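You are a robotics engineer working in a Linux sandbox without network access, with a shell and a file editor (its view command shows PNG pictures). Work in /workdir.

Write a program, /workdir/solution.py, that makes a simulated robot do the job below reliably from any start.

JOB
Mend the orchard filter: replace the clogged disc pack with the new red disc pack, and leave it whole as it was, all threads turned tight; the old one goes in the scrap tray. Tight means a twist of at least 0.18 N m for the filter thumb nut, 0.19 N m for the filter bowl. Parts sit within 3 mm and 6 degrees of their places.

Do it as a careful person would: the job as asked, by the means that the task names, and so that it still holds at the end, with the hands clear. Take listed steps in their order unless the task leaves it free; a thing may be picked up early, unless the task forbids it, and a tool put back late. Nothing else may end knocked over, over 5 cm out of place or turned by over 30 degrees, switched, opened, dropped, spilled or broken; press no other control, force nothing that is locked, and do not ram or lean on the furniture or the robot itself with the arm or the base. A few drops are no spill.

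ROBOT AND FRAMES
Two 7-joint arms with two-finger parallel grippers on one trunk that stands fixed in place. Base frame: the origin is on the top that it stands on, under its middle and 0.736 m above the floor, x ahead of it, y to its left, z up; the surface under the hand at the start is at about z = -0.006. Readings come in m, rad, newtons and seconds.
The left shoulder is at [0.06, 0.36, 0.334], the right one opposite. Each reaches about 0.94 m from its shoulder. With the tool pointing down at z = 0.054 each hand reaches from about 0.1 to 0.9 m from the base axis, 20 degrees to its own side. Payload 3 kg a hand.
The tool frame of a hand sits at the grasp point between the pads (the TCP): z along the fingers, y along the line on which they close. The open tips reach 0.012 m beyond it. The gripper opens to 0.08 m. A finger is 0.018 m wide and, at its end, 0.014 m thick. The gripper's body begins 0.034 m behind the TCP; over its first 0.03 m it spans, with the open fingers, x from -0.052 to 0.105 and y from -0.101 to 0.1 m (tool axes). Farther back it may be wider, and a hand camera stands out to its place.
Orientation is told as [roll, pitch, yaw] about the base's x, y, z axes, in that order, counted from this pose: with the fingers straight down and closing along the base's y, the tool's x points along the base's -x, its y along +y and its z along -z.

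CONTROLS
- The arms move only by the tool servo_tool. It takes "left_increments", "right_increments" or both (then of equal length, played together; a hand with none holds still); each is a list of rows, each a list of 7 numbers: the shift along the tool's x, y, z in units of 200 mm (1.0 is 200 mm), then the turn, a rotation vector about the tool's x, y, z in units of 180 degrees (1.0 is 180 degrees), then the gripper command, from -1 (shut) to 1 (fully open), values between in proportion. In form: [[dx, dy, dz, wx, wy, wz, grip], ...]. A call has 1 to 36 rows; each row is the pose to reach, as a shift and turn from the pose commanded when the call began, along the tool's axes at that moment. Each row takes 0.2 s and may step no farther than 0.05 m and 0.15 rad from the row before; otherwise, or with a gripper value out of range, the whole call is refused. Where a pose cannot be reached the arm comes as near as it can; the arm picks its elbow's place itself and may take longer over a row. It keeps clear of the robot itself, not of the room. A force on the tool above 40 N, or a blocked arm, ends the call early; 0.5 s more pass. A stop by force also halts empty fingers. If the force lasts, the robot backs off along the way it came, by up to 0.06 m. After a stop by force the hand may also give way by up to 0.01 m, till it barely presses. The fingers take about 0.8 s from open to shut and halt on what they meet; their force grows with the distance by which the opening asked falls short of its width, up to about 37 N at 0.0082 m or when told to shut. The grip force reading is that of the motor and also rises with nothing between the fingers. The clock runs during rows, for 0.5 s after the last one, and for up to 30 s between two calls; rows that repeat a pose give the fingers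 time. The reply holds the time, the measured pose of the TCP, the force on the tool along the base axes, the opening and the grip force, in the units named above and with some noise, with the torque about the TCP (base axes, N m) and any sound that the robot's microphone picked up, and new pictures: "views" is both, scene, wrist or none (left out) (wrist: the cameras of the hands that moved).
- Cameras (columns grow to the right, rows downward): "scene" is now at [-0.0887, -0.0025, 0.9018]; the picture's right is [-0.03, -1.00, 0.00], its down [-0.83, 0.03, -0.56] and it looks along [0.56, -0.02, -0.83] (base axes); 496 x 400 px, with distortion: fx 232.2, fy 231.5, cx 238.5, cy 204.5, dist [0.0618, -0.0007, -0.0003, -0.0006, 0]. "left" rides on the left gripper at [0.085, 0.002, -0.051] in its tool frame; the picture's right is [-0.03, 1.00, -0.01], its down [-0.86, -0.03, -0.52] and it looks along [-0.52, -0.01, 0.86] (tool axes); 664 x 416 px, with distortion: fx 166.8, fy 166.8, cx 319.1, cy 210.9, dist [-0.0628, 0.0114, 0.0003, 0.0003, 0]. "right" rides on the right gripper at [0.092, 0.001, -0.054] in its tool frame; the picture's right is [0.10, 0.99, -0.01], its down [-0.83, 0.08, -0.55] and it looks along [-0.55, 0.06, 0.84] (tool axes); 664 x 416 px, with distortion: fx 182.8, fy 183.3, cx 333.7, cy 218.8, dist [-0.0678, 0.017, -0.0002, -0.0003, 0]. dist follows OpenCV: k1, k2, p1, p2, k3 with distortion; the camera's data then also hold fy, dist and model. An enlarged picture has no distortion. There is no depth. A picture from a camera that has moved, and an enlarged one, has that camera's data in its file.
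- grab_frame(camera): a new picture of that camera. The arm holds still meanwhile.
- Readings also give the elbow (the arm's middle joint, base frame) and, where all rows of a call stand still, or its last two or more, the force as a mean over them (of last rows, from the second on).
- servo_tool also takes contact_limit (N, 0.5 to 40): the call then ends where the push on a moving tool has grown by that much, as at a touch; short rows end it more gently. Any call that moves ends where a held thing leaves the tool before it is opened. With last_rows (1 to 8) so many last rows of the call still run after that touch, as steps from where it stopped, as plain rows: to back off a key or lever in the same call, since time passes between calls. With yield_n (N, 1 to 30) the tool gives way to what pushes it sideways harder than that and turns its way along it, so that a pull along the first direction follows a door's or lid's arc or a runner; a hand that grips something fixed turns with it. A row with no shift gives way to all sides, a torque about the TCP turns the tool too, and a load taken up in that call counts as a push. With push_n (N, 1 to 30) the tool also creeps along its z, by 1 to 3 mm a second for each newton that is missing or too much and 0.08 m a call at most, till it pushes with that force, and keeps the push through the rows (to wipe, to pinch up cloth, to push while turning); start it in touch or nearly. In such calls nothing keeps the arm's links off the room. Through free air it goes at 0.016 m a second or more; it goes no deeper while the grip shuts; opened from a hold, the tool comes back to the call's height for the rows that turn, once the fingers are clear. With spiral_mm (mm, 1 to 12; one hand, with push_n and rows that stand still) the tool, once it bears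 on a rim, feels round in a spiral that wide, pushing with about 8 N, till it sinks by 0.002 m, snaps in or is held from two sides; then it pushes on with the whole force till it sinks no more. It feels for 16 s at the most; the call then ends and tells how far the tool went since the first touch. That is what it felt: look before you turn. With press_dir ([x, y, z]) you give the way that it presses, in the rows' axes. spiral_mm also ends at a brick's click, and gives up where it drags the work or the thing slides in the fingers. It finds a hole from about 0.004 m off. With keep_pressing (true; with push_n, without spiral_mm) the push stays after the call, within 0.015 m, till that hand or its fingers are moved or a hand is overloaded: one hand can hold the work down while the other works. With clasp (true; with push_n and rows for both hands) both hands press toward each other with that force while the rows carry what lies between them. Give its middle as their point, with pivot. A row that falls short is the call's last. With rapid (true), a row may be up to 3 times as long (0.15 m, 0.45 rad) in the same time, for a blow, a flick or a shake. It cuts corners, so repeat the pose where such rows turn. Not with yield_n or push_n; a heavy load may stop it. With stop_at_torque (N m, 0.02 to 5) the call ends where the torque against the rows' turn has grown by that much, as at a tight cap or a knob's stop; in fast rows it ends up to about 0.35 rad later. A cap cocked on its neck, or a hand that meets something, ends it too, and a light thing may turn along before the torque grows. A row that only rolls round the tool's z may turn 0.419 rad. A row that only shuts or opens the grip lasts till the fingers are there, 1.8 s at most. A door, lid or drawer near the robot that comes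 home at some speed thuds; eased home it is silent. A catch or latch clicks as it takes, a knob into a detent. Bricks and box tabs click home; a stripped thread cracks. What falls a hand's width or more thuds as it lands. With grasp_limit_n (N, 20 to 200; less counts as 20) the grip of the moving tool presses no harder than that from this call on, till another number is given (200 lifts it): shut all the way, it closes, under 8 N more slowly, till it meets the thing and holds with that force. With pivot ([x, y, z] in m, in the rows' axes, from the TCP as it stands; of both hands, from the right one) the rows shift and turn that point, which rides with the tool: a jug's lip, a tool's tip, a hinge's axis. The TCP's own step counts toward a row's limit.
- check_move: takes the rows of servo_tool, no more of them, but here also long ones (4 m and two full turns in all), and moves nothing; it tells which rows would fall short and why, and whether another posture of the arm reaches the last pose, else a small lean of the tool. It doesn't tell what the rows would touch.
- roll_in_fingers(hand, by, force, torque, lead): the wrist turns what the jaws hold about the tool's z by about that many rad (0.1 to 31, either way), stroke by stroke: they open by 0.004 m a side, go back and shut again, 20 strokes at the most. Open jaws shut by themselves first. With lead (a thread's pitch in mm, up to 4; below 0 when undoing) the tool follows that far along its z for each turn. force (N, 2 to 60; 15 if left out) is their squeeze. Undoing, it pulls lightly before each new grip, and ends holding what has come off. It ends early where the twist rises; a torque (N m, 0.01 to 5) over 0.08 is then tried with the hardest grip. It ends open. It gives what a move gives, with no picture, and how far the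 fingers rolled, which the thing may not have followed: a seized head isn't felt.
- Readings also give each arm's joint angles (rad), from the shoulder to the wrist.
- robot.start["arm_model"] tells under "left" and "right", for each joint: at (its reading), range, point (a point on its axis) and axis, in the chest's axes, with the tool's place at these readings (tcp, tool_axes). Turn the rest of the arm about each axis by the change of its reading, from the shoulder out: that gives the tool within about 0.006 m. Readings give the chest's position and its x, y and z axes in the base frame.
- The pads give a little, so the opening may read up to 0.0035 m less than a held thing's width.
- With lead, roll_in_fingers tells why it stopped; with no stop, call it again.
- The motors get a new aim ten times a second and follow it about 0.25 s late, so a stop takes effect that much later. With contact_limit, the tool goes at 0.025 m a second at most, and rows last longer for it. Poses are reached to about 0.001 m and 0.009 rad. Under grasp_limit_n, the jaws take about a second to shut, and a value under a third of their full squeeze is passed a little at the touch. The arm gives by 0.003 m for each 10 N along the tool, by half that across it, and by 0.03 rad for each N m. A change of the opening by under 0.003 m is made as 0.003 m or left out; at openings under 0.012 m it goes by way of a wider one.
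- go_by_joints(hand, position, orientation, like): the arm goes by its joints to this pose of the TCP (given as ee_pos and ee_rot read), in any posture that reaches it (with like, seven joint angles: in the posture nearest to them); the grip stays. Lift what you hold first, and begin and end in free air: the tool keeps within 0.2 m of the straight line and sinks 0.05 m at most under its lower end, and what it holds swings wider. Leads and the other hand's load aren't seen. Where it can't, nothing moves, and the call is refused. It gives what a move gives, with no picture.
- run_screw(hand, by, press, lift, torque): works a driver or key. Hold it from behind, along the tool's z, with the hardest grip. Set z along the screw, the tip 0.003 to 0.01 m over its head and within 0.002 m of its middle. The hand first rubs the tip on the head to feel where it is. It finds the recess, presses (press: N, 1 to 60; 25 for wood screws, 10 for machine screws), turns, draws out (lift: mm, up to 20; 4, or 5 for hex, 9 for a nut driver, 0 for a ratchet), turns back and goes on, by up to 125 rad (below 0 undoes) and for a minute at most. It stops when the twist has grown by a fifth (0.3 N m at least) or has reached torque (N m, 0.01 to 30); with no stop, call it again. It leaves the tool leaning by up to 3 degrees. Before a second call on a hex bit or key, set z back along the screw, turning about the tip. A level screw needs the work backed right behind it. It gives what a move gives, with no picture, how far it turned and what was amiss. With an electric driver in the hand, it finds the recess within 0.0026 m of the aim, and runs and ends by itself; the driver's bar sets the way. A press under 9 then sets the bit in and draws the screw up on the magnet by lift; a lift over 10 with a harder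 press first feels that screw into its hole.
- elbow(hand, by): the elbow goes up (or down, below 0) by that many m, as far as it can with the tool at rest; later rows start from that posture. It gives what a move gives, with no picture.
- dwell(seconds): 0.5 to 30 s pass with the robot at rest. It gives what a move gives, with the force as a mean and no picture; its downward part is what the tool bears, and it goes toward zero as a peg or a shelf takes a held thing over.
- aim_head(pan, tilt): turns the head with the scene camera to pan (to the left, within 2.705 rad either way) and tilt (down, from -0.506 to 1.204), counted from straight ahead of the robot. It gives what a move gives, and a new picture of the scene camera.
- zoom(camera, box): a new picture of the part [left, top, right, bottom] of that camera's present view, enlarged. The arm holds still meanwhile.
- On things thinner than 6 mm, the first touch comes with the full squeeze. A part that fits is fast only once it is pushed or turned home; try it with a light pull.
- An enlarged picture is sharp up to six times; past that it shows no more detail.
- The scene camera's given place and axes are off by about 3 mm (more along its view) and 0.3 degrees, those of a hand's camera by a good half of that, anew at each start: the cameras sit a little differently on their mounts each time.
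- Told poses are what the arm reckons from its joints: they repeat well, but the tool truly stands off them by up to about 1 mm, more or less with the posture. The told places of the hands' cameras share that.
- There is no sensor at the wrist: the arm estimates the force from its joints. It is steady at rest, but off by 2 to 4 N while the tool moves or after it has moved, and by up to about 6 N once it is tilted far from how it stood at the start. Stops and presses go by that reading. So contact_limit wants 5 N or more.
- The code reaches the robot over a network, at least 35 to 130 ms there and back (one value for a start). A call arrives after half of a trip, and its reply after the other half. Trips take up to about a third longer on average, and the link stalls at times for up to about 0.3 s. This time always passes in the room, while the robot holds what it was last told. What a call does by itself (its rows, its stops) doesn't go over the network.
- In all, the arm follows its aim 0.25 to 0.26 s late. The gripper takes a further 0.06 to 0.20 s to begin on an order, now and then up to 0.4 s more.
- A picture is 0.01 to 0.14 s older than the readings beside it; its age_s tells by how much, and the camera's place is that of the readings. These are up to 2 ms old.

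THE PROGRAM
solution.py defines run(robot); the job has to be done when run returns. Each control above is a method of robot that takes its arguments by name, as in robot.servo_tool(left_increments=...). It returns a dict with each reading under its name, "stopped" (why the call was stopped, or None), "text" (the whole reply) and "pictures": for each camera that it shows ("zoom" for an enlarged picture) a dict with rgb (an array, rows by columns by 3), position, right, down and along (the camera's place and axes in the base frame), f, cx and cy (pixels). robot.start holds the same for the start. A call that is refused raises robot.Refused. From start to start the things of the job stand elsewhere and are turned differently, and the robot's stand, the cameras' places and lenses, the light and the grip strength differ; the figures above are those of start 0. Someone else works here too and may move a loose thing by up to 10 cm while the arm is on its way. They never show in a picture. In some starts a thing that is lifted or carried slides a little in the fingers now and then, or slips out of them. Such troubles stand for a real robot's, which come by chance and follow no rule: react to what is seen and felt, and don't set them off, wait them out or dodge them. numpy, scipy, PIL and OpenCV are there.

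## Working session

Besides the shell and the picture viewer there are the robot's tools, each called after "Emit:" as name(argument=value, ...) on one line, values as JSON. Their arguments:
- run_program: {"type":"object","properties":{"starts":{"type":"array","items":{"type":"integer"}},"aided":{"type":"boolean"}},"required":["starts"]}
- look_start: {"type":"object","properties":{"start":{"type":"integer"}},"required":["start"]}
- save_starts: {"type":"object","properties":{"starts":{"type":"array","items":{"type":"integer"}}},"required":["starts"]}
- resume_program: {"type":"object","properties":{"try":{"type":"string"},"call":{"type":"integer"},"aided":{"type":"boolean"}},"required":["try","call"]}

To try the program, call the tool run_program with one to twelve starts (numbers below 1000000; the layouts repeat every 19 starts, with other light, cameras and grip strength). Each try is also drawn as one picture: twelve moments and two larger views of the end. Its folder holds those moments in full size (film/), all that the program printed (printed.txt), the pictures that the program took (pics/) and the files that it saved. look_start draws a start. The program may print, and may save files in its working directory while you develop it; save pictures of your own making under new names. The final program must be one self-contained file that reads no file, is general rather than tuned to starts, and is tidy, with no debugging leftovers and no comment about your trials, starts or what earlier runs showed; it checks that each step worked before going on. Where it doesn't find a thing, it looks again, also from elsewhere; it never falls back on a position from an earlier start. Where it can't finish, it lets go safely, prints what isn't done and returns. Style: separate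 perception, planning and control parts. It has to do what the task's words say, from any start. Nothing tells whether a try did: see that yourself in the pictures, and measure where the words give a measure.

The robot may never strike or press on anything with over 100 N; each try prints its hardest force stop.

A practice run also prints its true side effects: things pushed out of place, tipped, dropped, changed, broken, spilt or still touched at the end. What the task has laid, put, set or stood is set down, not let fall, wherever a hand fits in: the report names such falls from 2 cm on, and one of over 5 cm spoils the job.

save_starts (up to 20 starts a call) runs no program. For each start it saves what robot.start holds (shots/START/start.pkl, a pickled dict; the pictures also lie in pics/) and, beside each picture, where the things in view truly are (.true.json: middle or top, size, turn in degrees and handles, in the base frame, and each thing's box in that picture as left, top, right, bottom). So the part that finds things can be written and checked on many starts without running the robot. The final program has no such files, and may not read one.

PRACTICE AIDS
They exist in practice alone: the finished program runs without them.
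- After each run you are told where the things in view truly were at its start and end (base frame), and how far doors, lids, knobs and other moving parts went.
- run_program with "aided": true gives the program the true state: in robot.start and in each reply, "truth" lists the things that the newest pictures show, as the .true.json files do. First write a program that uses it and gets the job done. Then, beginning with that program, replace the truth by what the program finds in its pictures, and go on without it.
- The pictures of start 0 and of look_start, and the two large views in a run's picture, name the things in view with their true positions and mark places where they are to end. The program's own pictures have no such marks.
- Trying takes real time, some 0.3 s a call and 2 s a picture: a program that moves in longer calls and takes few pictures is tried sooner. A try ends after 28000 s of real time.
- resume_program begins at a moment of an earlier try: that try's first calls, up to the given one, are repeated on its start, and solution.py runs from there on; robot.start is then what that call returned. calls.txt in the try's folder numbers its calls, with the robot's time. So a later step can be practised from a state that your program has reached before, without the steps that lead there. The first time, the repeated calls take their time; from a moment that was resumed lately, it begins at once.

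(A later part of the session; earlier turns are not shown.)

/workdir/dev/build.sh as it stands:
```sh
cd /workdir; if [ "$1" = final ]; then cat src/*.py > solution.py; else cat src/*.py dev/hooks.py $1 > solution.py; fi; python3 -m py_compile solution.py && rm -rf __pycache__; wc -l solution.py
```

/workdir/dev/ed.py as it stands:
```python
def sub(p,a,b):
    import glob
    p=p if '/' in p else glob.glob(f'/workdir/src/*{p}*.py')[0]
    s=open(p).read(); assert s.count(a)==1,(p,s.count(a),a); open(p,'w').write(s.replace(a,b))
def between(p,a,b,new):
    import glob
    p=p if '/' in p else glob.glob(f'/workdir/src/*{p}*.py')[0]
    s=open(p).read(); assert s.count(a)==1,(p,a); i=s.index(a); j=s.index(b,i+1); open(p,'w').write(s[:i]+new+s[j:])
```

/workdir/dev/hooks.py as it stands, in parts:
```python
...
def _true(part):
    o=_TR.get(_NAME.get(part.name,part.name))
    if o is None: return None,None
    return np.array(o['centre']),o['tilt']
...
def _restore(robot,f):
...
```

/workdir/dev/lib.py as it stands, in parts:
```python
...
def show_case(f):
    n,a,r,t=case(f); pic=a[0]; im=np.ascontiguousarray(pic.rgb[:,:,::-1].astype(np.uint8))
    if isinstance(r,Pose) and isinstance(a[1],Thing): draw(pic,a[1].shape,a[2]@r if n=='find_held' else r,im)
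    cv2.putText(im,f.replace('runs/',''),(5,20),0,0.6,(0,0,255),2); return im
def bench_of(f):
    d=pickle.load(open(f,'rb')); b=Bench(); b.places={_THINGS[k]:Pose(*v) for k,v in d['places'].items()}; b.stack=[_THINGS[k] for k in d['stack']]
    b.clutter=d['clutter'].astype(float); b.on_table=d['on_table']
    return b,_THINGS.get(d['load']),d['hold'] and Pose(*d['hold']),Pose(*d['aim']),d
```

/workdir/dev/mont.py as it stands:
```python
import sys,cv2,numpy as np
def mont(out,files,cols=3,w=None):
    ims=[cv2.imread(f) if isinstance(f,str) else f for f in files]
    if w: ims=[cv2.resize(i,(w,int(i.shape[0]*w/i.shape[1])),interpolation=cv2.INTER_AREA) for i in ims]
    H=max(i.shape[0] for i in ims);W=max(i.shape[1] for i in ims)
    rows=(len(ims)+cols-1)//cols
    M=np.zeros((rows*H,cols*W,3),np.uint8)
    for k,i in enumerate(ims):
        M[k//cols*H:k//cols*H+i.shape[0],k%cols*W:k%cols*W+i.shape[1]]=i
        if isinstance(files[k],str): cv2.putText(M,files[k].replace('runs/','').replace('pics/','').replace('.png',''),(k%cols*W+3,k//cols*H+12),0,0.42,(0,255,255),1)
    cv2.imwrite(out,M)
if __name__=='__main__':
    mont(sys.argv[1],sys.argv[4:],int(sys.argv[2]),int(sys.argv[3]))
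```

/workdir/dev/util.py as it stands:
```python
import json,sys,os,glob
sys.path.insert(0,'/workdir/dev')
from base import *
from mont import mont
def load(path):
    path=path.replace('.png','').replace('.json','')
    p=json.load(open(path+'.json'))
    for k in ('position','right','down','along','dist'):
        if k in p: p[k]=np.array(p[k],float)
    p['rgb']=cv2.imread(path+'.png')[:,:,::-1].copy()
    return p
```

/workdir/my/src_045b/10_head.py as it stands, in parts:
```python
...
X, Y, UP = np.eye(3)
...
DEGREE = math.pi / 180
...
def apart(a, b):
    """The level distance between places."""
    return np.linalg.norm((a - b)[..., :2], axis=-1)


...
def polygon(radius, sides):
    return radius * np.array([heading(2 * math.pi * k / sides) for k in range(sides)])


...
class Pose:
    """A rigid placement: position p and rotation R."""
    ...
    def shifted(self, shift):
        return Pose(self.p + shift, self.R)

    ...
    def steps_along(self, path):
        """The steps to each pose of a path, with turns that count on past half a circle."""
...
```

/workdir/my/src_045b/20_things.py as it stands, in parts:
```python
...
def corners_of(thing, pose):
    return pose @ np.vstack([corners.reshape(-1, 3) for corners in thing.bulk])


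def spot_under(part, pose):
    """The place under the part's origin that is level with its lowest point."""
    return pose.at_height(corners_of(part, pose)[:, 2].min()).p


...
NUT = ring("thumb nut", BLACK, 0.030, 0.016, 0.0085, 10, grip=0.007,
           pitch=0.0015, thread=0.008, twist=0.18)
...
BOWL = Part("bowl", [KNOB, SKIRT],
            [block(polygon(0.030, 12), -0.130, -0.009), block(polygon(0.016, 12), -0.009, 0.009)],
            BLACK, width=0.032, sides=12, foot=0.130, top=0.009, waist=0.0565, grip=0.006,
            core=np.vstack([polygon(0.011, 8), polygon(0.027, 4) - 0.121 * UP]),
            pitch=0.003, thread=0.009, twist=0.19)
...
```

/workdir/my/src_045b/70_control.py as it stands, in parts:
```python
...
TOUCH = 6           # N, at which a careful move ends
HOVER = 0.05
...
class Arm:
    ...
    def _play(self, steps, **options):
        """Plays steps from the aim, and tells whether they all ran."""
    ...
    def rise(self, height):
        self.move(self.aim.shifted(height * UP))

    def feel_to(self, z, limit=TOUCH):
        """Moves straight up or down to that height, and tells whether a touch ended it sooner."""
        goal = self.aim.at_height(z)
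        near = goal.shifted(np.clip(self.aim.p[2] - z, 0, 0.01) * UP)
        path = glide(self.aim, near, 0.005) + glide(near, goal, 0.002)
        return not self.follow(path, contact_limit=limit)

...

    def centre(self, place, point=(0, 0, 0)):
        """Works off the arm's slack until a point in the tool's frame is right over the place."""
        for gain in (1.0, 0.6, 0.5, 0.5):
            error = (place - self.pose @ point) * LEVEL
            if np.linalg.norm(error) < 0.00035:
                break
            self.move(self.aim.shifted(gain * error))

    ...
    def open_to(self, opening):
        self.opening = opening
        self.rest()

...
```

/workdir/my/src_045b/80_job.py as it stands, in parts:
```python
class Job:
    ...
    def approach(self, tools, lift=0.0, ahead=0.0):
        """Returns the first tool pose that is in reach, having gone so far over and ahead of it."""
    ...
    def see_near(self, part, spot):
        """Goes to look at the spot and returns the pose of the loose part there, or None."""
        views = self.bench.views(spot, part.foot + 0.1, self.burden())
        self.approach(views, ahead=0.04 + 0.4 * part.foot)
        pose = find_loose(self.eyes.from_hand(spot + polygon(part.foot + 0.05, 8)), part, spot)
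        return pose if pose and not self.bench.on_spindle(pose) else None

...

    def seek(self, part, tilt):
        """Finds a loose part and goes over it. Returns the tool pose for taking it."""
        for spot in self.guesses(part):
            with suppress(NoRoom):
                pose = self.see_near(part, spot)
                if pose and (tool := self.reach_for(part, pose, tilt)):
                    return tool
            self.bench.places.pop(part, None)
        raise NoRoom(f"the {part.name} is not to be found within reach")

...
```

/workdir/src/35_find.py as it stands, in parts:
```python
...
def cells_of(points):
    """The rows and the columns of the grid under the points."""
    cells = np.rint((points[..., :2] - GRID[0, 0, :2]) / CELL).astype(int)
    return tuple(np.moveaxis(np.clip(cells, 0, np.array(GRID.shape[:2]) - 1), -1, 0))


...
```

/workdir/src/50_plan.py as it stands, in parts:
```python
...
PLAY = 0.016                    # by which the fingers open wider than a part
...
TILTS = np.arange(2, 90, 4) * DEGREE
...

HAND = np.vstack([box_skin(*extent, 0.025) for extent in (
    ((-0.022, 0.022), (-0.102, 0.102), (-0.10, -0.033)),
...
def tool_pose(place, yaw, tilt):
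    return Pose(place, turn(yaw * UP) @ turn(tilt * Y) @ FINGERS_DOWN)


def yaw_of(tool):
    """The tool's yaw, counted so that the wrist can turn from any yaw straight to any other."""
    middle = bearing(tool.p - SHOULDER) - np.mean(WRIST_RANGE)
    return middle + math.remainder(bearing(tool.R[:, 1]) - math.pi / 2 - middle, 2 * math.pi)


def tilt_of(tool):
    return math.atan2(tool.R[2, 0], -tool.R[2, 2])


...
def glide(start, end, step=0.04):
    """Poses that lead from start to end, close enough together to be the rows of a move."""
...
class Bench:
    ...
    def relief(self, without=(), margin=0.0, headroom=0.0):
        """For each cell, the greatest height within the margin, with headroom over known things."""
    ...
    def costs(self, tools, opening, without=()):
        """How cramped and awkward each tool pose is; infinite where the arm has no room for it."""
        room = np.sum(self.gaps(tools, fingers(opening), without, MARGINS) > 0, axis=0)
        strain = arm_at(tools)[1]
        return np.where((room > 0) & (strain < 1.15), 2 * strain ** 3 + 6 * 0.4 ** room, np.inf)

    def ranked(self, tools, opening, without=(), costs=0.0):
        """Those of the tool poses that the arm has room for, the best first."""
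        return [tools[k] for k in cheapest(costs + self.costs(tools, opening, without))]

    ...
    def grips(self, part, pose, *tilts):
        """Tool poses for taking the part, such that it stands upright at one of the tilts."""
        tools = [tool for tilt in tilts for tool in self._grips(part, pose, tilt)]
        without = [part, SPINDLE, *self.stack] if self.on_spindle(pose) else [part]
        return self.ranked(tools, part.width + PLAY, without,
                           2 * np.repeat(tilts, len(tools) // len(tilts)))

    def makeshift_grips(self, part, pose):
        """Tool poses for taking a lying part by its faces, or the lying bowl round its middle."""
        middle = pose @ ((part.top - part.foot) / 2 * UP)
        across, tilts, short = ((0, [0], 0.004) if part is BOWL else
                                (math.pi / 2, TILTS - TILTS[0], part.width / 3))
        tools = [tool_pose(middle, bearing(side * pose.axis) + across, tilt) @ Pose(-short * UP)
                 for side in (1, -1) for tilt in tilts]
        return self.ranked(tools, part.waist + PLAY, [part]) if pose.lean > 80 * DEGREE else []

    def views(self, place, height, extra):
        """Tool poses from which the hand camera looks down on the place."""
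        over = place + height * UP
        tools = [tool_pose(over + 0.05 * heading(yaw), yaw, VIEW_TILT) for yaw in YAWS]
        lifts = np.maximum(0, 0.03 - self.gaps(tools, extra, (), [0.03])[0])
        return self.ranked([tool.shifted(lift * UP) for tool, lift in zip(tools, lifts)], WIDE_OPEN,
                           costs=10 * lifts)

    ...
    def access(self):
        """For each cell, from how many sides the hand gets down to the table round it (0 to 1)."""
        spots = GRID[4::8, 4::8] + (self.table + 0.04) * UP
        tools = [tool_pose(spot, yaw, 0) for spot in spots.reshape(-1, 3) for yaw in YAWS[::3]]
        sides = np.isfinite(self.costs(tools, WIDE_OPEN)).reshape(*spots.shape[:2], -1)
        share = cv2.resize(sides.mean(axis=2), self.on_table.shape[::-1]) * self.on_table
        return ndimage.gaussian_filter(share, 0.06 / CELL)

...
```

Emit:
run_program(starts=[2005,2008,5000,5032,5092,5094,5097,5084,5042,5005,5001,5011], aided=true)

```text
start 2005: the program ran to its end; ended at 730 s after 383 calls; force stops 0; side effects: filter bowl on the floor; picture: runs/053_start2005/film.png
truly, at the start (base frame, m): filter head middle [0.455, -0.114, 0.074], turned 75.0 degrees; red disc pack middle [0.505, -0.363, 0.015], turned 86.0 degrees; yellow disc pack middle [0.455, -0.114, 0.097], turned 75.0 degrees; blue disc pack middle [0.455, -0.114, 0.119], turned 75.0 degrees; filter collar middle [0.455, -0.114, 0.135], turned 75.0 degrees; filter thumb nut middle [0.455, -0.114, 0.148], turned 75.0 degrees; filter bowl middle [0.455, -0.114, 0.123], turned -119.0 degrees; clogged disc pack middle [0.455, -0.114, 0.075], turned 75.0 degrees; filter scrap top [0.492, 0.155, 0.0], turned 91.0 degrees; scrap tray middle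 [0.492, 0.155, 0.011], turned 91.0 degrees; filter spares board middle [0.486, -0.302, 0.005], turned 88.0 degrees
truly, at the end (base frame, m): filter head middle [0.455, -0.114, 0.074], turned 75.0 degrees; red disc pack middle [0.505, -0.363, 0.015], turned 86.0 degrees; yellow disc pack middle [0.455, -0.114, 0.097], turned 75.0 degrees; blue disc pack middle [0.455, -0.114, 0.119], turned 75.0 degrees; filter collar middle [0.455, -0.114, 0.135], turned 75.0 degrees; filter thumb nut middle [0.455, -0.114, 0.148], turned 75.0 degrees; filter bowl middle [1.148, 0.066, -0.705], turned -79.0 degrees; clogged disc pack middle [0.455, -0.114, 0.075], turned 75.0 degrees; filter scrap top [0.492, 0.155, 0.0], turned 91.0 degrees; orange t-shirt middle [0.176, -0.629, 0.032], its own corners (two of the hem, then the upper outer ends) [[0.245, -0.635, 0.004], [0.187, -0.631, 0.004], [0.155, -0.531, 0.003], [0.223, -0.723, 0.003]], the middle of its top edge [0.073, -0.606, 0.004], 22% lying open
Trying again, since a part slipped out of the fingers.
Trying again, since the bowl is not to be found within reach.
Trying again, since the bowl is not to be found within reach.
Trying again, since the bowl is not to be found within reach.
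Trying again, since the bowl is not to be found within reach.
Could not take the bowl off, since the bowl is not to be found within reach.
Not done: the clogged pack is not in the tray.
Not done: the red disc pack is not on the filter.
Not done: the bowl is not on the filter.

start 2008: the program ran to its end; ended at 830 s after 548 calls; force stops 0; side effects: none; picture: runs/053_start2008/film.png
truly, at the start (base frame, m): filter head middle [0.411, -0.013, 0.076], turned 150.0 degrees; red disc pack middle [0.516, -0.211, 0.017], turned 134.0 degrees; yellow disc pack middle [0.411, -0.013, 0.099], turned 150.0 degrees; blue disc pack middle [0.411, -0.013, 0.121], turned 150.0 degrees; filter collar middle [0.411, -0.013, 0.137], turned 150.0 degrees; filter thumb nut middle [0.411, -0.013, 0.151], turned -159.0 degrees; filter bowl middle [0.411, -0.013, 0.125], turned 38.0 degrees; clogged disc pack middle [0.411, -0.013, 0.077], turned 150.0 degrees; filter scrap top [0.292, 0.162, 0.002], turned 125.0 degrees; filter spares board middle [0.566, -0.225, 0.007], turned 171.0 degrees
truly, at the end (base frame, m): filter head middle [0.411, -0.013, 0.076], turned 150.0 degrees; red disc pack middle [0.411, -0.013, 0.077], turned 148.0 degrees; yellow disc pack middle [0.41, -0.013, 0.099], turned 163.0 degrees; blue disc pack middle [0.411, -0.014, 0.121], turned 150.0 degrees; filter collar middle [0.411, -0.013, 0.136], turned 175.0 degrees; filter thumb nut middle [0.411, -0.013, 0.149], turned -136.0 degrees; filter bowl middle [0.411, -0.013, 0.123], turned 48.0 degrees; clogged disc pack middle [0.302, 0.169, 0.013], turned 68.0 degrees; filter scrap top [0.292, 0.162, 0.002], turned 125.0 degrees; orange t-shirt middle [0.528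, -0.577, 0.035], its own corners (two of the hem, then the upper outer ends) [[0.576, -0.53, 0.005], [0.538, -0.571, 0.005], [0.439, -0.531, 0.005], [0.621, -0.596, 0.005]], the middle of its top edge [0.445, -0.64, 0.005], 21% lying open; small wash basket middle [0.519, -0.573, 0.031], turned 133.0 degrees
The filter is mended, and the clogged pack is in the tray.

start 5000: the program ran to its end; ended at 881 s after 611 calls; force stops 0; side effects: none; picture: runs/053_start5000/film.png
truly, at the start (base frame, m): filter head middle [0.317, -0.025, 0.07], turned 134.0 degrees; red disc pack middle [0.471, -0.183, 0.003], turned 134.0 degrees; yellow disc pack middle [0.317, -0.025, 0.093], turned 134.0 degrees; blue disc pack middle [0.317, -0.025, 0.115], turned 134.0 degrees; filter collar middle [0.317, -0.025, 0.131], turned 134.0 degrees; filter thumb nut middle [0.317, -0.025, 0.145], turned -74.0 degrees; filter bowl middle [0.317, -0.025, 0.117], turned 134.0 degrees; clogged disc pack middle [0.317, -0.025, 0.071], turned 134.0 degrees; filter scrap top [0.177, 0.25, -0.004], turned 125.0 degrees; filter spares board middle [0.556, -0.139, 0.001], turned 148.0 degrees; orchard filter leaflet middle [0.197, -0.221, 0.124], turned 132.0 degrees
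truly, at the end (base frame, m): filter head middle [0.317, -0.025, 0.07], turned 134.0 degrees; red disc pack middle [0.318, -0.025, 0.071], turned -171.0 degrees; yellow disc pack middle [0.317, -0.026, 0.093], turned 144.0 degrees; blue disc pack middle [0.317, -0.026, 0.115], turned -3.0 degrees; filter collar middle [0.317, -0.025, 0.131], turned 129.0 degrees; filter thumb nut middle [0.317, -0.025, 0.144], turned -120.0 degrees; filter bowl middle [0.317, -0.025, 0.117], turned 87.0 degrees; clogged disc pack middle [0.2, 0.234, 0.007], turned 5.0 degrees; filter scrap top [0.179, 0.252, -0.004], turned 125.0 degrees; orange t-shirt middle [0.522, -0.522, 0.029], its own corners (two of the hem, then the upper outer ends) [[0.567, -0.472, -0.001], [0.531, -0.516, -0.001], [0.43, -0.481, -0.001], [0.616, -0.535, -0.001]], the middle of its top edge [0.443, -0.59, 0.0], 21% lying open; small wash basket middle [0.512, -0.518, 0.025], turned 137.0 degrees
The filter is mended, and the clogged pack is in the tray.

start 5032: the program ran to its end; ended at 1719 s after 1275 calls; force stops 0; side effects: none; picture: runs/053_start5032/film.png
truly, at the start (base frame, m): filter head middle [0.415, -0.022, 0.077], turned 124.0 degrees; red disc pack middle [0.614, -0.109, 0.016], turned 155.0 degrees; yellow disc pack middle [0.415, -0.022, 0.099], turned 124.0 degrees; blue disc pack middle [0.415, -0.022, 0.121], turned 124.0 degrees; filter collar middle [0.415, -0.022, 0.137], turned 124.0 degrees; filter thumb nut middle [0.415, -0.022, 0.151], turned -138.0 degrees; filter bowl middle [0.415, -0.022, 0.124], turned 124.0 degrees; clogged disc pack middle [0.415, -0.022, 0.077], turned 124.0 degrees; filter scrap top [0.195, 0.214, 0.002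], turned 160.0 degrees; orchard filter leaflet middle [0.239, -0.211, 0.131], turned 139.0 degrees; filter spares board middle [0.603, -0.187, 0.007], turned 92.0 degrees
truly, at the end (base frame, m): filter head middle [0.415, -0.022, 0.077], turned 124.0 degrees; red disc pack middle [0.415, -0.022, 0.077], turned 151.0 degrees; yellow disc pack middle [0.415, -0.022, 0.099], turned 132.0 degrees; blue disc pack middle [0.415, -0.022, 0.121], turned 169.0 degrees; filter collar middle [0.415, -0.021, 0.137], turned 134.0 degrees; filter thumb nut middle [0.427, 0.036, 0.02], turned 171.0 degrees; filter bowl middle [0.4, 0.18, 0.068], turned 78.0 degrees; clogged disc pack middle [0.19, 0.215, 0.013], turned 14.0 degrees; filter scrap top [0.195, 0.214, 0.002], turned 160.0 degrees; orange t-shirt middle [0.555, -0.532, 0.036], its own corners (two of the hem, then the upper outer ends) [[0.599, -0.481, 0.006], [0.564, -0.525, 0.006], [0.462, -0.493, 0.005], [0.649, -0.543, 0.005]], the middle of its top edge [0.478, -0.602, 0.006], 21% lying open; small wash basket middle [0.545, -0.528, 0.031], turned 138.0 degrees
Trying again, since a part slipped out of the fingers.
Trying again, since the thumb nut is not to be found within reach.
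Trying again, since the thumb nut is not to be found within reach.
Trying again, since the thumb nut is not to be found within reach.
Trying again, since the thumb nut is not to be found within reach.
Could not fit the thumb nut, since the thumb nut is not to be found within reach.
Not done: the thumb nut is not on the filter.
Not done: the bowl is not on the filter.

start 5092: the program ran to its end; ended at 821 s after 522 calls; force stops 0; side effects: none; picture: runs/053_start5092/film.png
truly, at the start (base frame, m): filter head middle [0.483, -0.098, 0.073], turned 63.0 degrees; red disc pack middle [0.483, -0.333, 0.013], turned 76.0 degrees; yellow disc pack middle [0.483, -0.098, 0.095], turned 63.0 degrees; blue disc pack middle [0.483, -0.098, 0.117], turned 63.0 degrees; filter collar middle [0.483, -0.098, 0.133], turned 63.0 degrees; filter thumb nut middle [0.483, -0.098, 0.149], turned 52.0 degrees; filter bowl middle [0.483, -0.098, 0.12], turned 63.0 degrees; clogged disc pack middle [0.483, -0.098, 0.073], turned 63.0 degrees; filter scrap top [0.532, 0.11, -0.002], turned 92.0 degrees; filter spares board middle [0.538, -0.293, 0.003], turned 39.0 degrees; scrap tray middle [0.532, 0.11, 0.009], turned 92.0 degrees
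truly, at the end (base frame, m): filter head middle [0.483, -0.098, 0.073], turned 63.0 degrees; red disc pack middle [0.483, -0.097, 0.073], turned 121.0 degrees; yellow disc pack middle [0.483, -0.097, 0.095], turned -18.0 degrees; blue disc pack middle [0.483, -0.098, 0.117], turned 88.0 degrees; filter collar middle [0.483, -0.098, 0.133], turned -177.0 degrees; filter thumb nut middle [0.483, -0.098, 0.146], turned 131.0 degrees; filter bowl middle [0.483, -0.098, 0.12], turned -71.0 degrees; clogged disc pack middle [0.523, 0.11, 0.009], turned 138.0 degrees; filter scrap top [0.532, 0.11, -0.002], turned 92.0 degrees; orange t-shirt middle [0.201, -0.621, 0.03], its own corners (two of the hem, then the upper outer ends) [[0.271, -0.623, 0.002], [0.213, -0.623, 0.002], [0.174, -0.524, 0.001], [0.254, -0.712, 0.001]], the middle of its top edge [0.097, -0.603, 0.002], 22% lying open
The filter is mended, and the clogged pack is in the tray.

start 5094: the program ran to its end; ended at 864 s after 618 calls; force stops 0; side effects: none; picture: runs/053_start5094/film.png
truly, at the start (base frame, m): filter head middle [0.519, -0.046, 0.077], turned 117.0 degrees; red disc pack middle [0.526, -0.272, 0.016], turned 106.0 degrees; yellow disc pack middle [0.519, -0.046, 0.1], turned 117.0 degrees; blue disc pack middle [0.519, -0.046, 0.122], turned 117.0 degrees; filter collar middle [0.519, -0.046, 0.138], turned 117.0 degrees; filter thumb nut middle [0.519, -0.046, 0.15], turned 117.0 degrees; filter bowl middle [0.519, -0.046, 0.125], turned -150.0 degrees; clogged disc pack middle [0.519, -0.046, 0.078], turned 117.0 degrees; filter scrap top [0.485, 0.227, 0.003], turned 108.0 degrees; scrap tray middle [0.485, 0.227, 0.014], turned 108.0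 degrees; filter spares board middle [0.44, -0.263, 0.008], turned 44.0 degrees
truly, at the end (base frame, m): filter head middle [0.519, -0.046, 0.077], turned 117.0 degrees; red disc pack middle [0.519, -0.046, 0.078], turned 90.0 degrees; yellow disc pack middle [0.518, -0.047, 0.1], turned 107.0 degrees; blue disc pack middle [0.519, -0.046, 0.122], turned -123.0 degrees; filter collar middle [0.519, -0.046, 0.137], turned 112.0 degrees; filter thumb nut middle [0.519, -0.046, 0.15], turned -99.0 degrees; filter bowl middle [0.519, -0.046, 0.124], turned 146.0 degrees; clogged disc pack middle [0.474, 0.222, 0.014], turned 177.0 degrees; filter scrap top [0.485, 0.227, 0.003], turned 108.0 degrees; orange t-shirt middle [0.275, -0.551, 0.035], its own corners (two of the hem, then the upper outer ends) [[0.344, -0.541, 0.006], [0.287, -0.551, 0.006], [0.231, -0.46, 0.006], [0.342, -0.626, 0.006]], the middle of its top edge [0.17, -0.551, 0.006], 22% lying open; small wash basket middle [0.277, -0.546, 0.032], turned 97.0 degrees
The filter is mended, and the clogged pack is in the tray.

start 5097: the program ran to its end; ended at 743 s after 519 calls; force stops 0; side effects: none; picture: runs/053_start5097/film.png
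truly, at the start (base frame, m): filter head middle [0.564, -0.106, 0.076], turned 100.0 degrees; red disc pack middle [0.602, -0.323, 0.017], turned 100.0 degrees; yellow disc pack middle [0.564, -0.106, 0.099], turned 100.0 degrees; blue disc pack middle [0.564, -0.106, 0.121], turned 100.0 degrees; filter collar middle [0.564, -0.106, 0.137], turned 100.0 degrees; filter thumb nut middle [0.564, -0.106, 0.152], turned -41.0 degrees; filter bowl middle [0.564, -0.106, 0.126], turned 84.0 degrees; clogged disc pack middle [0.564, -0.106, 0.077], turned 100.0 degrees; filter scrap top [0.489, 0.186, 0.002], turned 99.0 degrees; scrap tray middle [0.489, 0.186, 0.013], turned 99.0 degrees; filter spares board middle [0.58, -0.386, 0.007], turned 72.0 degrees; orchard filter leaflet middle [0.239, -0.102, 0.13], turned 106.0 degrees
truly, at the end (base frame, m): filter head middle [0.564, -0.106, 0.076], turned 100.0 degrees; red disc pack middle [0.564, -0.106, 0.077], turned 135.0 degrees; yellow disc pack middle [0.564, -0.105, 0.099], turned 70.0 degrees; blue disc pack middle [0.564, -0.106, 0.121], turned -165.0 degrees; filter collar middle [0.564, -0.106, 0.137], turned 170.0 degrees; filter thumb nut middle [0.564, -0.106, 0.15], turned -31.0 degrees; filter bowl middle [0.564, -0.106, 0.123], turned 60.0 degrees; clogged disc pack middle [0.477, 0.183, 0.013], turned 165.0 degrees; filter scrap top [0.489, 0.186, 0.002], turned 99.0 degrees; orange t-shirt middle [0.306, -0.606, 0.035], its own corners (two of the hem, then the upper outer ends) [[0.372, -0.593, 0.005], [0.318, -0.606, 0.005], [0.257, -0.518, 0.005], [0.373, -0.672, 0.005]], the middle of its top edge [0.203, -0.613, 0.006], 21% lying open; small wash basket middle [0.301, -0.597, 0.031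], turned 100.0 degrees
The filter is mended, and the clogged pack is in the tray.

start 5084: the program ran to its end; ended at 888 s after 584 calls; force stops 0; side effects: none; picture: runs/053_start5084/film.png
truly, at the start (base frame, m): filter head middle [0.556, 0.053, 0.069], turned 126.0 degrees; red disc pack middle [0.601, -0.172, 0.007], turned 118.0 degrees; yellow disc pack middle [0.556, 0.053, 0.092], turned 126.0 degrees; blue disc pack middle [0.556, 0.053, 0.114], turned 126.0 degrees; filter collar middle [0.556, 0.053, 0.13], turned 126.0 degrees; filter thumb nut middle [0.556, 0.053, 0.143], turned 126.0 degrees; filter bowl middle [0.556, 0.053, 0.117], turned -115.0 degrees; clogged disc pack middle [0.556, 0.053, 0.07], turned 126.0 degrees; filter scrap top [0.423, 0.282, -0.005], turned 106.0 degrees; scrap tray middle [0.423, 0.282, 0.006], turned 106.0 degrees; filter spares board middle [0.531, -0.224, 0.0], turned 89.0 degrees
truly, at the end (base frame, m): filter head middle [0.556, 0.053, 0.069], turned 126.0 degrees; red disc pack middle [0.556, 0.053, 0.07], turned -93.0 degrees; yellow disc pack middle [0.556, 0.053, 0.092], turned 122.0 degrees; blue disc pack middle [0.557, 0.053, 0.114], turned -119.0 degrees; filter collar middle [0.556, 0.053, 0.13], turned -133.0 degrees; filter thumb nut middle [0.556, 0.053, 0.143], turned -130.0 degrees; filter bowl middle [0.556, 0.053, 0.116], turned 50.0 degrees; clogged disc pack middle [0.417, 0.279, 0.006], turned 162.0 degrees; filter scrap top [0.423, 0.282, -0.005], turned 106.0 degrees; orange t-shirt middle [0.307, -0.521, 0.028], its own corners (two of the hem, then the upper outer ends) [[0.372, -0.503, -0.002], [0.319, -0.52, -0.002], [0.252, -0.437, -0.002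], [0.38, -0.582, -0.002]], the middle of its top edge [0.205, -0.536, -0.001], 21% lying open; small wash basket middle [0.302, -0.512, 0.024], turned 105.0 degrees
The filter is mended, and the clogged pack is in the tray.

start 5042: the program ran to its end; ended at 920 s after 617 calls; force stops 0; side effects: none; picture: runs/053_start5042/film.png
truly, at the start (base frame, m): filter head middle [0.501, -0.052, 0.07], turned 102.0 degrees; red disc pack middle [0.545, -0.268, 0.01], turned 102.0 degrees; yellow disc pack middle [0.501, -0.052, 0.092], turned 102.0 degrees; blue disc pack middle [0.501, -0.052, 0.114], turned 102.0 degrees; filter collar middle [0.501, -0.052, 0.13], turned 102.0 degrees; filter thumb nut middle [0.501, -0.052, 0.143], turned 102.0 degrees; filter bowl middle [0.501, -0.052, 0.117], turned 102.0 degrees; clogged disc pack middle [0.501, -0.052, 0.07], turned 102.0 degrees; filter scrap top [0.499, 0.159, -0.005], turned 89.0 degrees; filter spares board middle [0.493, -0.28, 0.0], turned 108.0 degrees; scrap tray middle [0.499, 0.159, 0.006], turned 89.0 degrees
truly, at the end (base frame, m): filter head middle [0.501, -0.052, 0.07], turned 102.0 degrees; red disc pack middle [0.5, -0.052, 0.07], turned -125.0 degrees; yellow disc pack middle [0.5, -0.053, 0.092], turned 105.0 degrees; blue disc pack middle [0.5, -0.052, 0.114], turned 106.0 degrees; filter collar middle [0.501, -0.052, 0.13], turned 93.0 degrees; filter thumb nut middle [0.501, -0.052, 0.143], turned 66.0 degrees; filter bowl middle [0.501, -0.052, 0.117], turned 159.0 degrees; clogged disc pack middle [0.5, 0.159, 0.006], turned 136.0 degrees; filter scrap top [0.499, 0.159, -0.005], turned 89.0 degrees; orange t-shirt middle [0.277, -0.586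, 0.029], its own corners (two of the hem, then the upper outer ends) [[0.343, -0.577, -0.001], [0.288, -0.587, -0.001], [0.232, -0.496, -0.002], [0.341, -0.656, -0.002]], the middle of its top edge [0.173, -0.588, -0.001], 21% lying open; small wash basket middle [0.272, -0.577, 0.024], turned 97.0 degrees
Trying again, since the fingers missed the collar.
The filter is mended, and the clogged pack is in the tray.

start 5005: the program ran to its end; ended at 679 s after 347 calls; force stops 0; side effects: none; picture: runs/053_start5005/film.png
truly, at the start (base frame, m): filter head middle [0.477, -0.162, 0.069], turned 67.0 degrees; red disc pack middle [0.499, -0.391, 0.007], turned 79.0 degrees; yellow disc pack middle [0.477, -0.162, 0.092], turned 67.0 degrees; blue disc pack middle [0.477, -0.162, 0.114], turned 67.0 degrees; filter collar middle [0.477, -0.162, 0.13], turned 67.0 degrees; filter thumb nut middle [0.477, -0.162, 0.142], turned 67.0 degrees; filter bowl middle [0.477, -0.162, 0.119], turned -12.0 degrees; clogged disc pack middle [0.477, -0.162, 0.07], turned 67.0 degrees; filter scrap top [0.507, 0.128, -0.005], turned 90.0 degrees; scrap tray middle [0.507, 0.128, 0.006], turned 90.0 degrees; filter spares board middle [0.578, -0.371, 0.0], turned 131.0 degrees
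truly, at the end (base frame, m): filter head middle [0.477, -0.162, 0.069], turned 67.0 degrees; red disc pack middle [0.499, -0.391, 0.007], turned 79.0 degrees; yellow disc pack middle [0.477, -0.162, 0.092], turned 67.0 degrees; blue disc pack middle [0.477, -0.162, 0.114], turned 67.0 degrees; filter collar middle [0.477, -0.162, 0.13], turned 67.0 degrees; filter thumb nut middle [0.477, -0.162, 0.142], turned 67.0 degrees; filter bowl middle [0.557, -0.078, 0.047], turned -32.0 degrees; clogged disc pack middle [0.477, -0.162, 0.07], turned 67.0 degrees; filter scrap top [0.507, 0.128, -0.005], turned 90.0 degrees; orange t-shirt middle [0.229, -0.593, 0.028], its own corners (two of the hem, then the upper outer ends) [[0.296, -0.59, -0.002], [0.24, -0.595, -0.002], [0.194, -0.499, -0.002], [0.285, -0.669, -0.002]], the middle of its top edge [0.126, -0.584, -0.002], 21% lying open; small wash basket middle [0.225, -0.583, 0.024], turned 91.0 degrees
Trying again, since a part slipped out of the fingers.
Trying again, since the bowl is not to be found within reach.
Trying again, since the bowl is not to be found within reach.
Trying again, since the bowl is not to be found within reach.
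Trying again, since the bowl is not to be found within reach.
Could not take the bowl off, since the bowl is not to be found within reach.
Not done: the clogged pack is not in the tray.
Not done: the red disc pack is not on the filter.
Not done: the bowl is not on the filter.

start 5001: the program ran to its end; ended at 880 s after 614 calls; force stops 0; side effects: none; picture: runs/053_start5001/film.png
truly, at the start (base frame, m): filter head middle [0.592, -0.045, 0.071], turned 101.0 degrees; red disc pack middle [0.506, -0.27, 0.01], turned 92.0 degrees; yellow disc pack middle [0.592, -0.045, 0.094], turned 101.0 degrees; blue disc pack middle [0.592, -0.045, 0.116], turned 101.0 degrees; filter collar middle [0.592, -0.045, 0.132], turned 101.0 degrees; filter thumb nut middle [0.592, -0.045, 0.146], turned -54.0 degrees; filter bowl middle [0.592, -0.045, 0.119], turned 101.0 degrees; clogged disc pack middle [0.592, -0.045, 0.072], turned 101.0 degrees; filter scrap top [0.461, 0.184, -0.003], turned 111.0 degrees; scrap tray middle [0.461, 0.184, 0.008], turned 111.0 degrees; filter spares board middle [0.587, -0.242, 0.002], turned 144.0 degrees
truly, at the end (base frame, m): filter head middle [0.592, -0.045, 0.071], turned 101.0 degrees; red disc pack middle [0.592, -0.045, 0.072], turned 174.0 degrees; yellow disc pack middle [0.592, -0.045, 0.094], turned 91.0 degrees; blue disc pack middle [0.592, -0.045, 0.116], turned 6.0 degrees; filter collar middle [0.593, -0.045, 0.132], turned 104.0 degrees; filter thumb nut middle [0.592, -0.045, 0.145], turned 175.0 degrees; filter bowl middle [0.592, -0.045, 0.119], turned -46.0 degrees; clogged disc pack middle [0.452, 0.182, 0.008], turned 148.0 degrees; filter scrap top [0.461, 0.184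, -0.003], turned 111.0 degrees; orange t-shirt middle [0.299, -0.586, 0.031], its own corners (two of the hem, then the upper outer ends) [[0.365, -0.571, 0.001], [0.311, -0.586, 0.001], [0.247, -0.5, 0.0], [0.369, -0.65, 0.0]], the middle of its top edge [0.196, -0.597, 0.001], 21% lying open; small wash basket middle [0.294, -0.577, 0.026], turned 102.0 degrees
The filter is mended, and the clogged pack is in the tray.

start 5011: the program ran to its end; ended at 829 s after 538 calls; force stops 0; side effects: none; picture: runs/053_start5011/film.png
truly, at the start (base frame, m): filter head middle [0.476, -0.082, 0.074], turned 119.0 degrees; red disc pack middle [0.581, -0.275, 0.015], turned 119.0 degrees; yellow disc pack middle [0.476, -0.082, 0.097], turned 119.0 degrees; blue disc pack middle [0.476, -0.082, 0.119], turned 119.0 degrees; filter collar middle [0.476, -0.082, 0.135], turned 119.0 degrees; filter thumb nut middle [0.476, -0.082, 0.148], turned 119.0 degrees; filter bowl middle [0.476, -0.082, 0.124], turned 105.0 degrees; clogged disc pack middle [0.476, -0.082, 0.075], turned 119.0 degrees; filter scrap top [0.421, 0.192, 0.0], turned 113.0 degrees; scrap tray middle [0.421, 0.192, 0.011], turned 113.0 degrees; filter spares board middle [0.54, -0.29, 0.005], turned 138.0 degrees
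truly, at the end (base frame, m): filter head middle [0.476, -0.082, 0.074], turned 119.0 degrees; red disc pack middle [0.476, -0.082, 0.075], turned -136.0 degrees; yellow disc pack middle [0.476, -0.082, 0.097], turned 119.0 degrees; blue disc pack middle [0.476, -0.083, 0.119], turned 114.0 degrees; filter collar middle [0.476, -0.083, 0.135], turned 99.0 degrees; filter thumb nut middle [0.476, -0.082, 0.148], turned 59.0 degrees; filter bowl middle [0.476, -0.082, 0.122], turned -33.0 degrees; clogged disc pack middle [0.429, 0.177, 0.011], turned 149.0 degrees; filter scrap top [0.421, 0.192, 0.0], turned 113.0 degrees; orange t-shirt middle [0.335, -0.586, 0.033], its own corners (two of the hem, then the upper outer ends) [[0.4, -0.568, 0.004], [0.347, -0.585, 0.003], [0.28, -0.502, 0.003], [0.407, -0.647, 0.003]], the middle of its top edge [0.233, -0.6, 0.004], 21% lying open; small wash basket middle [0.329, -0.577, 0.029], turned 104.0 degrees
The filter is mended, and the clogged pack is in the tray.
```

```bash
cd /workdir && for s in 2005 5005 5032; do echo "=== $s"; grep -v PRED runs/053_start$s/dev.log | grep -B5 -A$([ $s = 2005 ] && echo 3 || echo 16) -m1 "TROUBLE" | cut -c1-190; done
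```

```text
=== 2005
[28 50] unscrew bowl
[38 72]     servo_tool stopped in row 2 (right hand): TOUCH z 195.5 F [-0.7 -0.9 -0.2] Tz 0.12 w 0.0308
[47 88]    find_held bowl [0.8] hold [ 0.2 -0.1  6.1] tilt 0.0 (was [-0.  -0.2  6.4] -0.0) ERR [-0.1  0.1 -0.6] lean 0.1/0 0.1s
[47 88] park bowl
[49 94]     servo_tool stopped in row 22 (right hand): the held thing left the tool; the commanded pose is now the measured one z 218.8 F [-1.8  0.   0.2] Tz 0.11 w 0.0
[49 94] TROUBLE a part slipped out of the fingers
[50 96]     servo_tool heard: thud, thud, thud z 218.7 F [-1.7  0.   0.3] Tz 0.11 w 0.0161
[51 97] remove bowl
[51 97] pick_up bowl
=== 5005
[28 52] unscrew bowl
[34 64]     servo_tool stopped in row 2 (right hand): TOUCH z 190.0 F [-1.1 -0.4 -0.6] Tz 0.08 w 0.031
[43 81]    find_held bowl [0.69] hold [ 1.1 -0.1  5.6] tilt -0.2 (was [-0.   0.2  5.9] 0.1) ERR [0.4 0.1 0.7] lean 0.2/0 0.1s
[43 81] park bowl
[45 86]     servo_tool stopped in row 20 (right hand): the held thing left the tool; the commanded pose is now the measured one z 169.1 F [-1.1 -0.6  0.5] Tz -0.02 w 0.0
[45 86] TROUBLE a part slipped out of the fingers
[47 88] remove bowl
[47 88] pick_up bowl
[50 92]    at [604. -24. 223.] yaw 135 tilt 30 gaps [165. 165. 131. 131.] q [ 0.8  0.4  0.1  1.9 -0.7  1.  -1.1]
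[52 92]    find_loose bowl [0.14, 0.57] off [-14.6  -5.3  24.4] lean 89.0 ERR [125.   34.2 -30.5] lean 89.0/65 4.7s
[54 102]    at [619. -66.  18.] yaw 20 tilt -3 gaps [ 5. -2. -2. -2.] q [ 0.6  0.6 -0.1  1.9  0.1  0.5  0.1]
[56 103]    find_loose bowl [0.21, 0.45] NONE 4.8s
[59 114]    at [604. -24. 253.] yaw 135 tilt 30 gaps [222. 222. 222. 222.] q [ 0.7  0.3  0.   1.9 -0.6  1.  -1.3]
[64 124]    at [ 400. -600.  420.] yaw 0 tilt 0 gaps [175. 175. 175. 175.] q [-0.  -0.5 -0.5  2.3 -0.2  1.3 -0.4]
[68 140]    at [ 495. -117.  223.] yaw 90 tilt 30 gaps [192. 183. 183. 182.] q [ 0.6  0.3  0.1  1.9 -0.4  1.3 -0.6]
[70 141]    find_loose bowl [0.6, 0.74] off [-18.4   0.  140.4] lean 11.8 ERR [ -83.5 -101.5   27.4] lean 11.8/65 4.3s
[72 147]    at [ 554. -139.  223.] yaw 105 tilt 30 gaps [182. 182. 182. 173.] q [ 0.6  0.3  0.1  2.  -0.5  1.2 -0.8]
[74 148]    find_loose bowl [0.23, 0.3] NONE 4.4s
[76 154]    at [522. -54. 223.] yaw 120 tilt 30 gaps [214. 214. 194. 164.] q [ 0.7  0.3  0.2  2.  -0.6  1.2 -0.9]
[78 155]    find_loose bowl [0.25, 0.41] NONE 4.3s
[80 161]    at [565. -15. 260.] yaw 135 tilt 30 gaps [246. 239. 227. 205.] q [ 0.6  0.3  0.2  1.9 -0.7  1.  -1.2]
[84 167]    at [ 550. -250.  260.] yaw 90 tilt 30 gaps [210. 210. 210. 210.] q [ 0.4  0.1  0.   2.2 -0.5  1.2 -0.9]
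=== 5032
[396 583]    at [580. -19.  13.] yaw 50 tilt 0 gaps [5. 5. 5. 5.] q [ 0.5  0.6  0.1  1.9 -0.1  0.6 -0.2]
[398 584]    find_loose thumb nut [0.97, 0.97] off [-0.1 -0.3  8.1] lean 0.0 ERR [-0.1 -0.5  0.3] lean 0.0/0 0.9s
[408 597]    find_held thumb nut [0.95] hold [ 0.3 -0.   7.1] tilt 0.0 (was [-0.4 -0.   7.1] -0.0) ERR [ 0.4 -0.8 -0.4] lean 0.0/0 0.1s
[408 597] put_on thumb nut
[410 600]     servo_tool heard: thud|stopped in row 11 (right hand): the held thing left the tool; the commanded pose is now the measured one z 217.0 F [ 1.7 -1.2  0.3] Tz -0.07 w 0.0
[410 600] TROUBLE a part slipped out of the fingers
[412 602] install thumb nut
[412 602] pick_up thumb nut
[415 607]    at [395.  71. 159.] yaw 135 tilt 30 gaps [57. 48. 30. 30.] q [ 0.7  0.4  0.4  2.  -0.8  1.1 -0.7]
[417 608]    find_loose thumb nut [0.89, 0.89] off [-3.6 -0.2 22.1] lean 0.0 ERR [ 0.  -0.2  0.4] lean 0.0/0 0.8s
[417 608] TROUBLE the arm has no room to get there
[419 610]    at [395.  71. 258.] yaw 135 tilt 30 gaps [156. 148. 130. 130.] q [ 0.6  0.2  0.4  2.1 -0.6  1.2 -1. ]
[423 614]    at [392.  71. 159.] yaw 135 tilt 30 gaps [76. 48. 30. 30.] q [ 0.7  0.4  0.4  2.  -0.8  1.1 -0.7]
[425 615]    find_loose thumb nut [0.88, 0.88] off [-0.2  0.  22.5] lean 0.0 ERR [-0.  -0.2  0.8] lean 0.0/0 0.8s
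[425 615] TROUBLE the arm has no room to get there
[427 618]    at [331.  -9. 166.] yaw 135 tilt 30 gaps [64. 37. 27. 13.] q [ 0.7  0.1  0.5  2.4 -0.7  1.  -0.7]
[429 619]    find_loose thumb nut [0.26, 0.57] off [-0.1 -8.3 34.8] lean 89.8 ERR [-60.3 -88.3  13.1] lean 89.8/0 0.8s
[429 619] TROUBLE the arm has no room to get there
[431 623]    at [373. 223. 182.] yaw 165 tilt 30 gaps [102. 102.  84.  73.] q [ 0.8  0.6  0.5  1.8 -0.9  1.1 -1.1]
[433 624]    find_loose thumb nut [0.29, 0.44] NONE 0.8s
[436 633]    at [ 400. -600.  420.] yaw 0 tilt 0 gaps [170. 170. 170. 170.] q [-0.2 -0.5 -0.4  2.3 -0.2  1.3 -0.5]
[439 640]    at [ 435. -375.  328.] yaw 60 tilt 30 gaps [54. 54. 54. 54.] q [ 0.2 -0.2  0.1  2.3 -0.4  1.4 -0.7]
```

```bash
cd /workdir && python3 - <<'E'
exec(open('/workdir/dev/lib.py').read())
fs=['runs/053_start5005/f052_find_loose.pkl','runs/053_start5005/f061_overview.pkl','runs/053_start5005/f074_find_loose.pkl','runs/053_start5005/f078_find_loose.pkl','runs/053_start5032/f417_find_loose.pkl','runs/053_start5032/f421_overview.pkl']
mont('my/a.png',[show_case(f) for f in fs],3,520)
E
```

```text
(no output)
```

View /workdir/my/a.png

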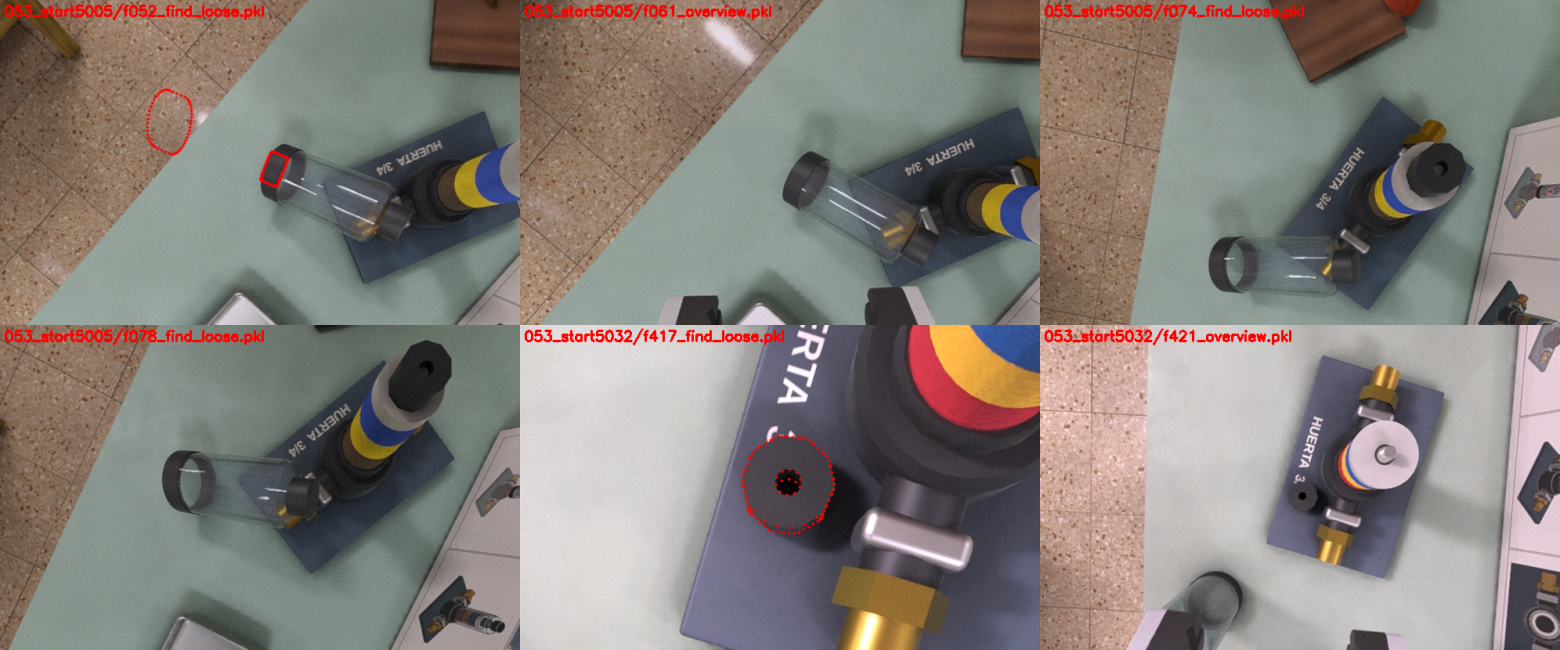

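```bash
cd /workdir && cp -r src my/src_053 && python3 - <<'E'
exec(open('/workdir/dev/ed.py').read())
sub('things','''def spot_under(part, pose):
''','''def middle_of(part, pose):
    return pose @ ((part.top - part.foot) / 2 * UP)


def crown_of(part, pose):
    """The point of the part's surface that is right over its middle."""
    radius, half = apart(corners_of(part, Pose()), 0).max(), (part.top + part.foot) / 2
    height = 1 / max(math.sin(pose.lean) / radius, math.cos(pose.lean) / half)
    return middle_of(part, pose) + height * UP


def spot_under(part, pose):
''')
sub('plan','''        middle = pose @ ((part.top - part.foot) / 2 * UP)
        across''','''        middle = middle_of(part, pose)
        across''')
sub('plan','''    def views(self, place, height, extra):
''','''    def way_out(self, part, pose):
        """The level shift that takes a cornered part into more room, with the least in its way."""
        shifts = polygon(0.05, 24)
        swept = corners_of(part, pose) + np.linspace(0, shifts, 8)[:, :, None]
        hindered = self.relief([part])[cells_of(swept)] > swept[..., 2] + 0.004
        room = self.access()[cells_of(middle_of(part, pose) + shifts)]
        return shifts[np.argmax(room - 10 * hindered.mean(axis=(0, 2)))]

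    def touches(self, part, pose, shift):
        """Tool poses with the shut fingers on top of the part and room to slide it by the shift."""
        tools = [tool_pose(crown_of(part, pose), yaw, tilt) @ Pose(-FINGERTIP)
                 for yaw in YAWS for tilt in TILTS[2:14:2]]
        later = self.costs([tool.shifted(shift) for tool in tools], 0, [part])
        return self.ranked(tools, 0, [part], later)

    def views(self, place, height, extra):
''')
sub('plan','''HAND = np.vstack(''','''FINGERTIP = np.array([-0.007, 0, 0.012])
HAND = np.vstack(''')
sub('control','''    def centre(self, place, point=(0, 0, 0)):
''','''    def wipe(self, shift):
        """Moves slowly by a level shift while pressing down."""
        self._play(self.aim.steps_along(glide(self.aim, self.aim.shifted(shift), 0.003)),
                   push_n=TOUCH, press_dir=(-UP @ self.aim.R).tolist())
        self.aim = self.pose

    def centre(self, place, point=(0, 0, 0)):
''')
sub('job','''    def seek(self, part, tilt):
''','''    def slide_out(self, part):
        """Draws a part that there is no room to take along the table, with the fingertips on it."""
        pose = self.bench.places[part]
        shift = self.bench.way_out(part, pose)
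        tool = self.approach(self.bench.touches(part, pose, shift), HOVER)
        self.arm.open_to(0)
        if self.arm.feel_to(tool.p[2] - 0.006):
            self.arm.wipe(shift)
            self.bench.places[part] = pose.shifted(shift)
        self.arm.rise(HOVER)
        self.arm.open_to(part.width + PLAY)

    def seek(self, part, tilt):
''')
E
cat > dev/x_slide.py <<'E'

def run(robot):
    f=open('/workdir/dev/resume.txt').read().split()
    j=_restore(robot,f[0]); part=globals()[f[1]]
    try:
        for k in range(int(f[2])):
            p0=j.bench.places[part]; j.slide_out(part); want=j.bench.places[part]
            p=j.see_near(part,spot_under(part,want)); print('from',1000*p0.p,'want',1000*want.p,'now',p and 1000*p.p,p and p.lean,_true(part)[0]*1000)
            j.bench.places[part]=p; print('grips',len(j.bench.grips(part,p,*TILTS)),len(j.bench.makeshift_grips(part,p)))
    except Exception: print(traceback.format_exc()[-400:])
E
echo /workdir/runs/053_start5032/b417.pkl NUT 2 > dev/resume.txt; sh dev/build.sh dev/x_slide.py; python3 - <<'E'
exec(open('/workdir/dev/lib.py').read())
for f,part in (('runs/053_start5032/b417.pkl',NUT),('runs/051_start2005/b048.pkl',BOWL)):
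    b=bench_of(f)[0]; pose=b.places[part]; t=time.time(); s=b.way_out(part,pose); T=b.touches(part,pose,s)
    print(s,len(T),[(round(yaw_of(x)/DEGREE),round(tilt_of(x)/DEGREE)) for x in T[:6]],time.time()-t)
E
```

```text
1892 solution.py
[0.0483 0.0129 0.    ] 0 [] 0.3962228298187256
[0.05 0.   0.  ] 15 [(0, 42), (0, 50), (15, 42), (15, 18), (15, 26), (-15, 50)] 0.30111074447631836
```

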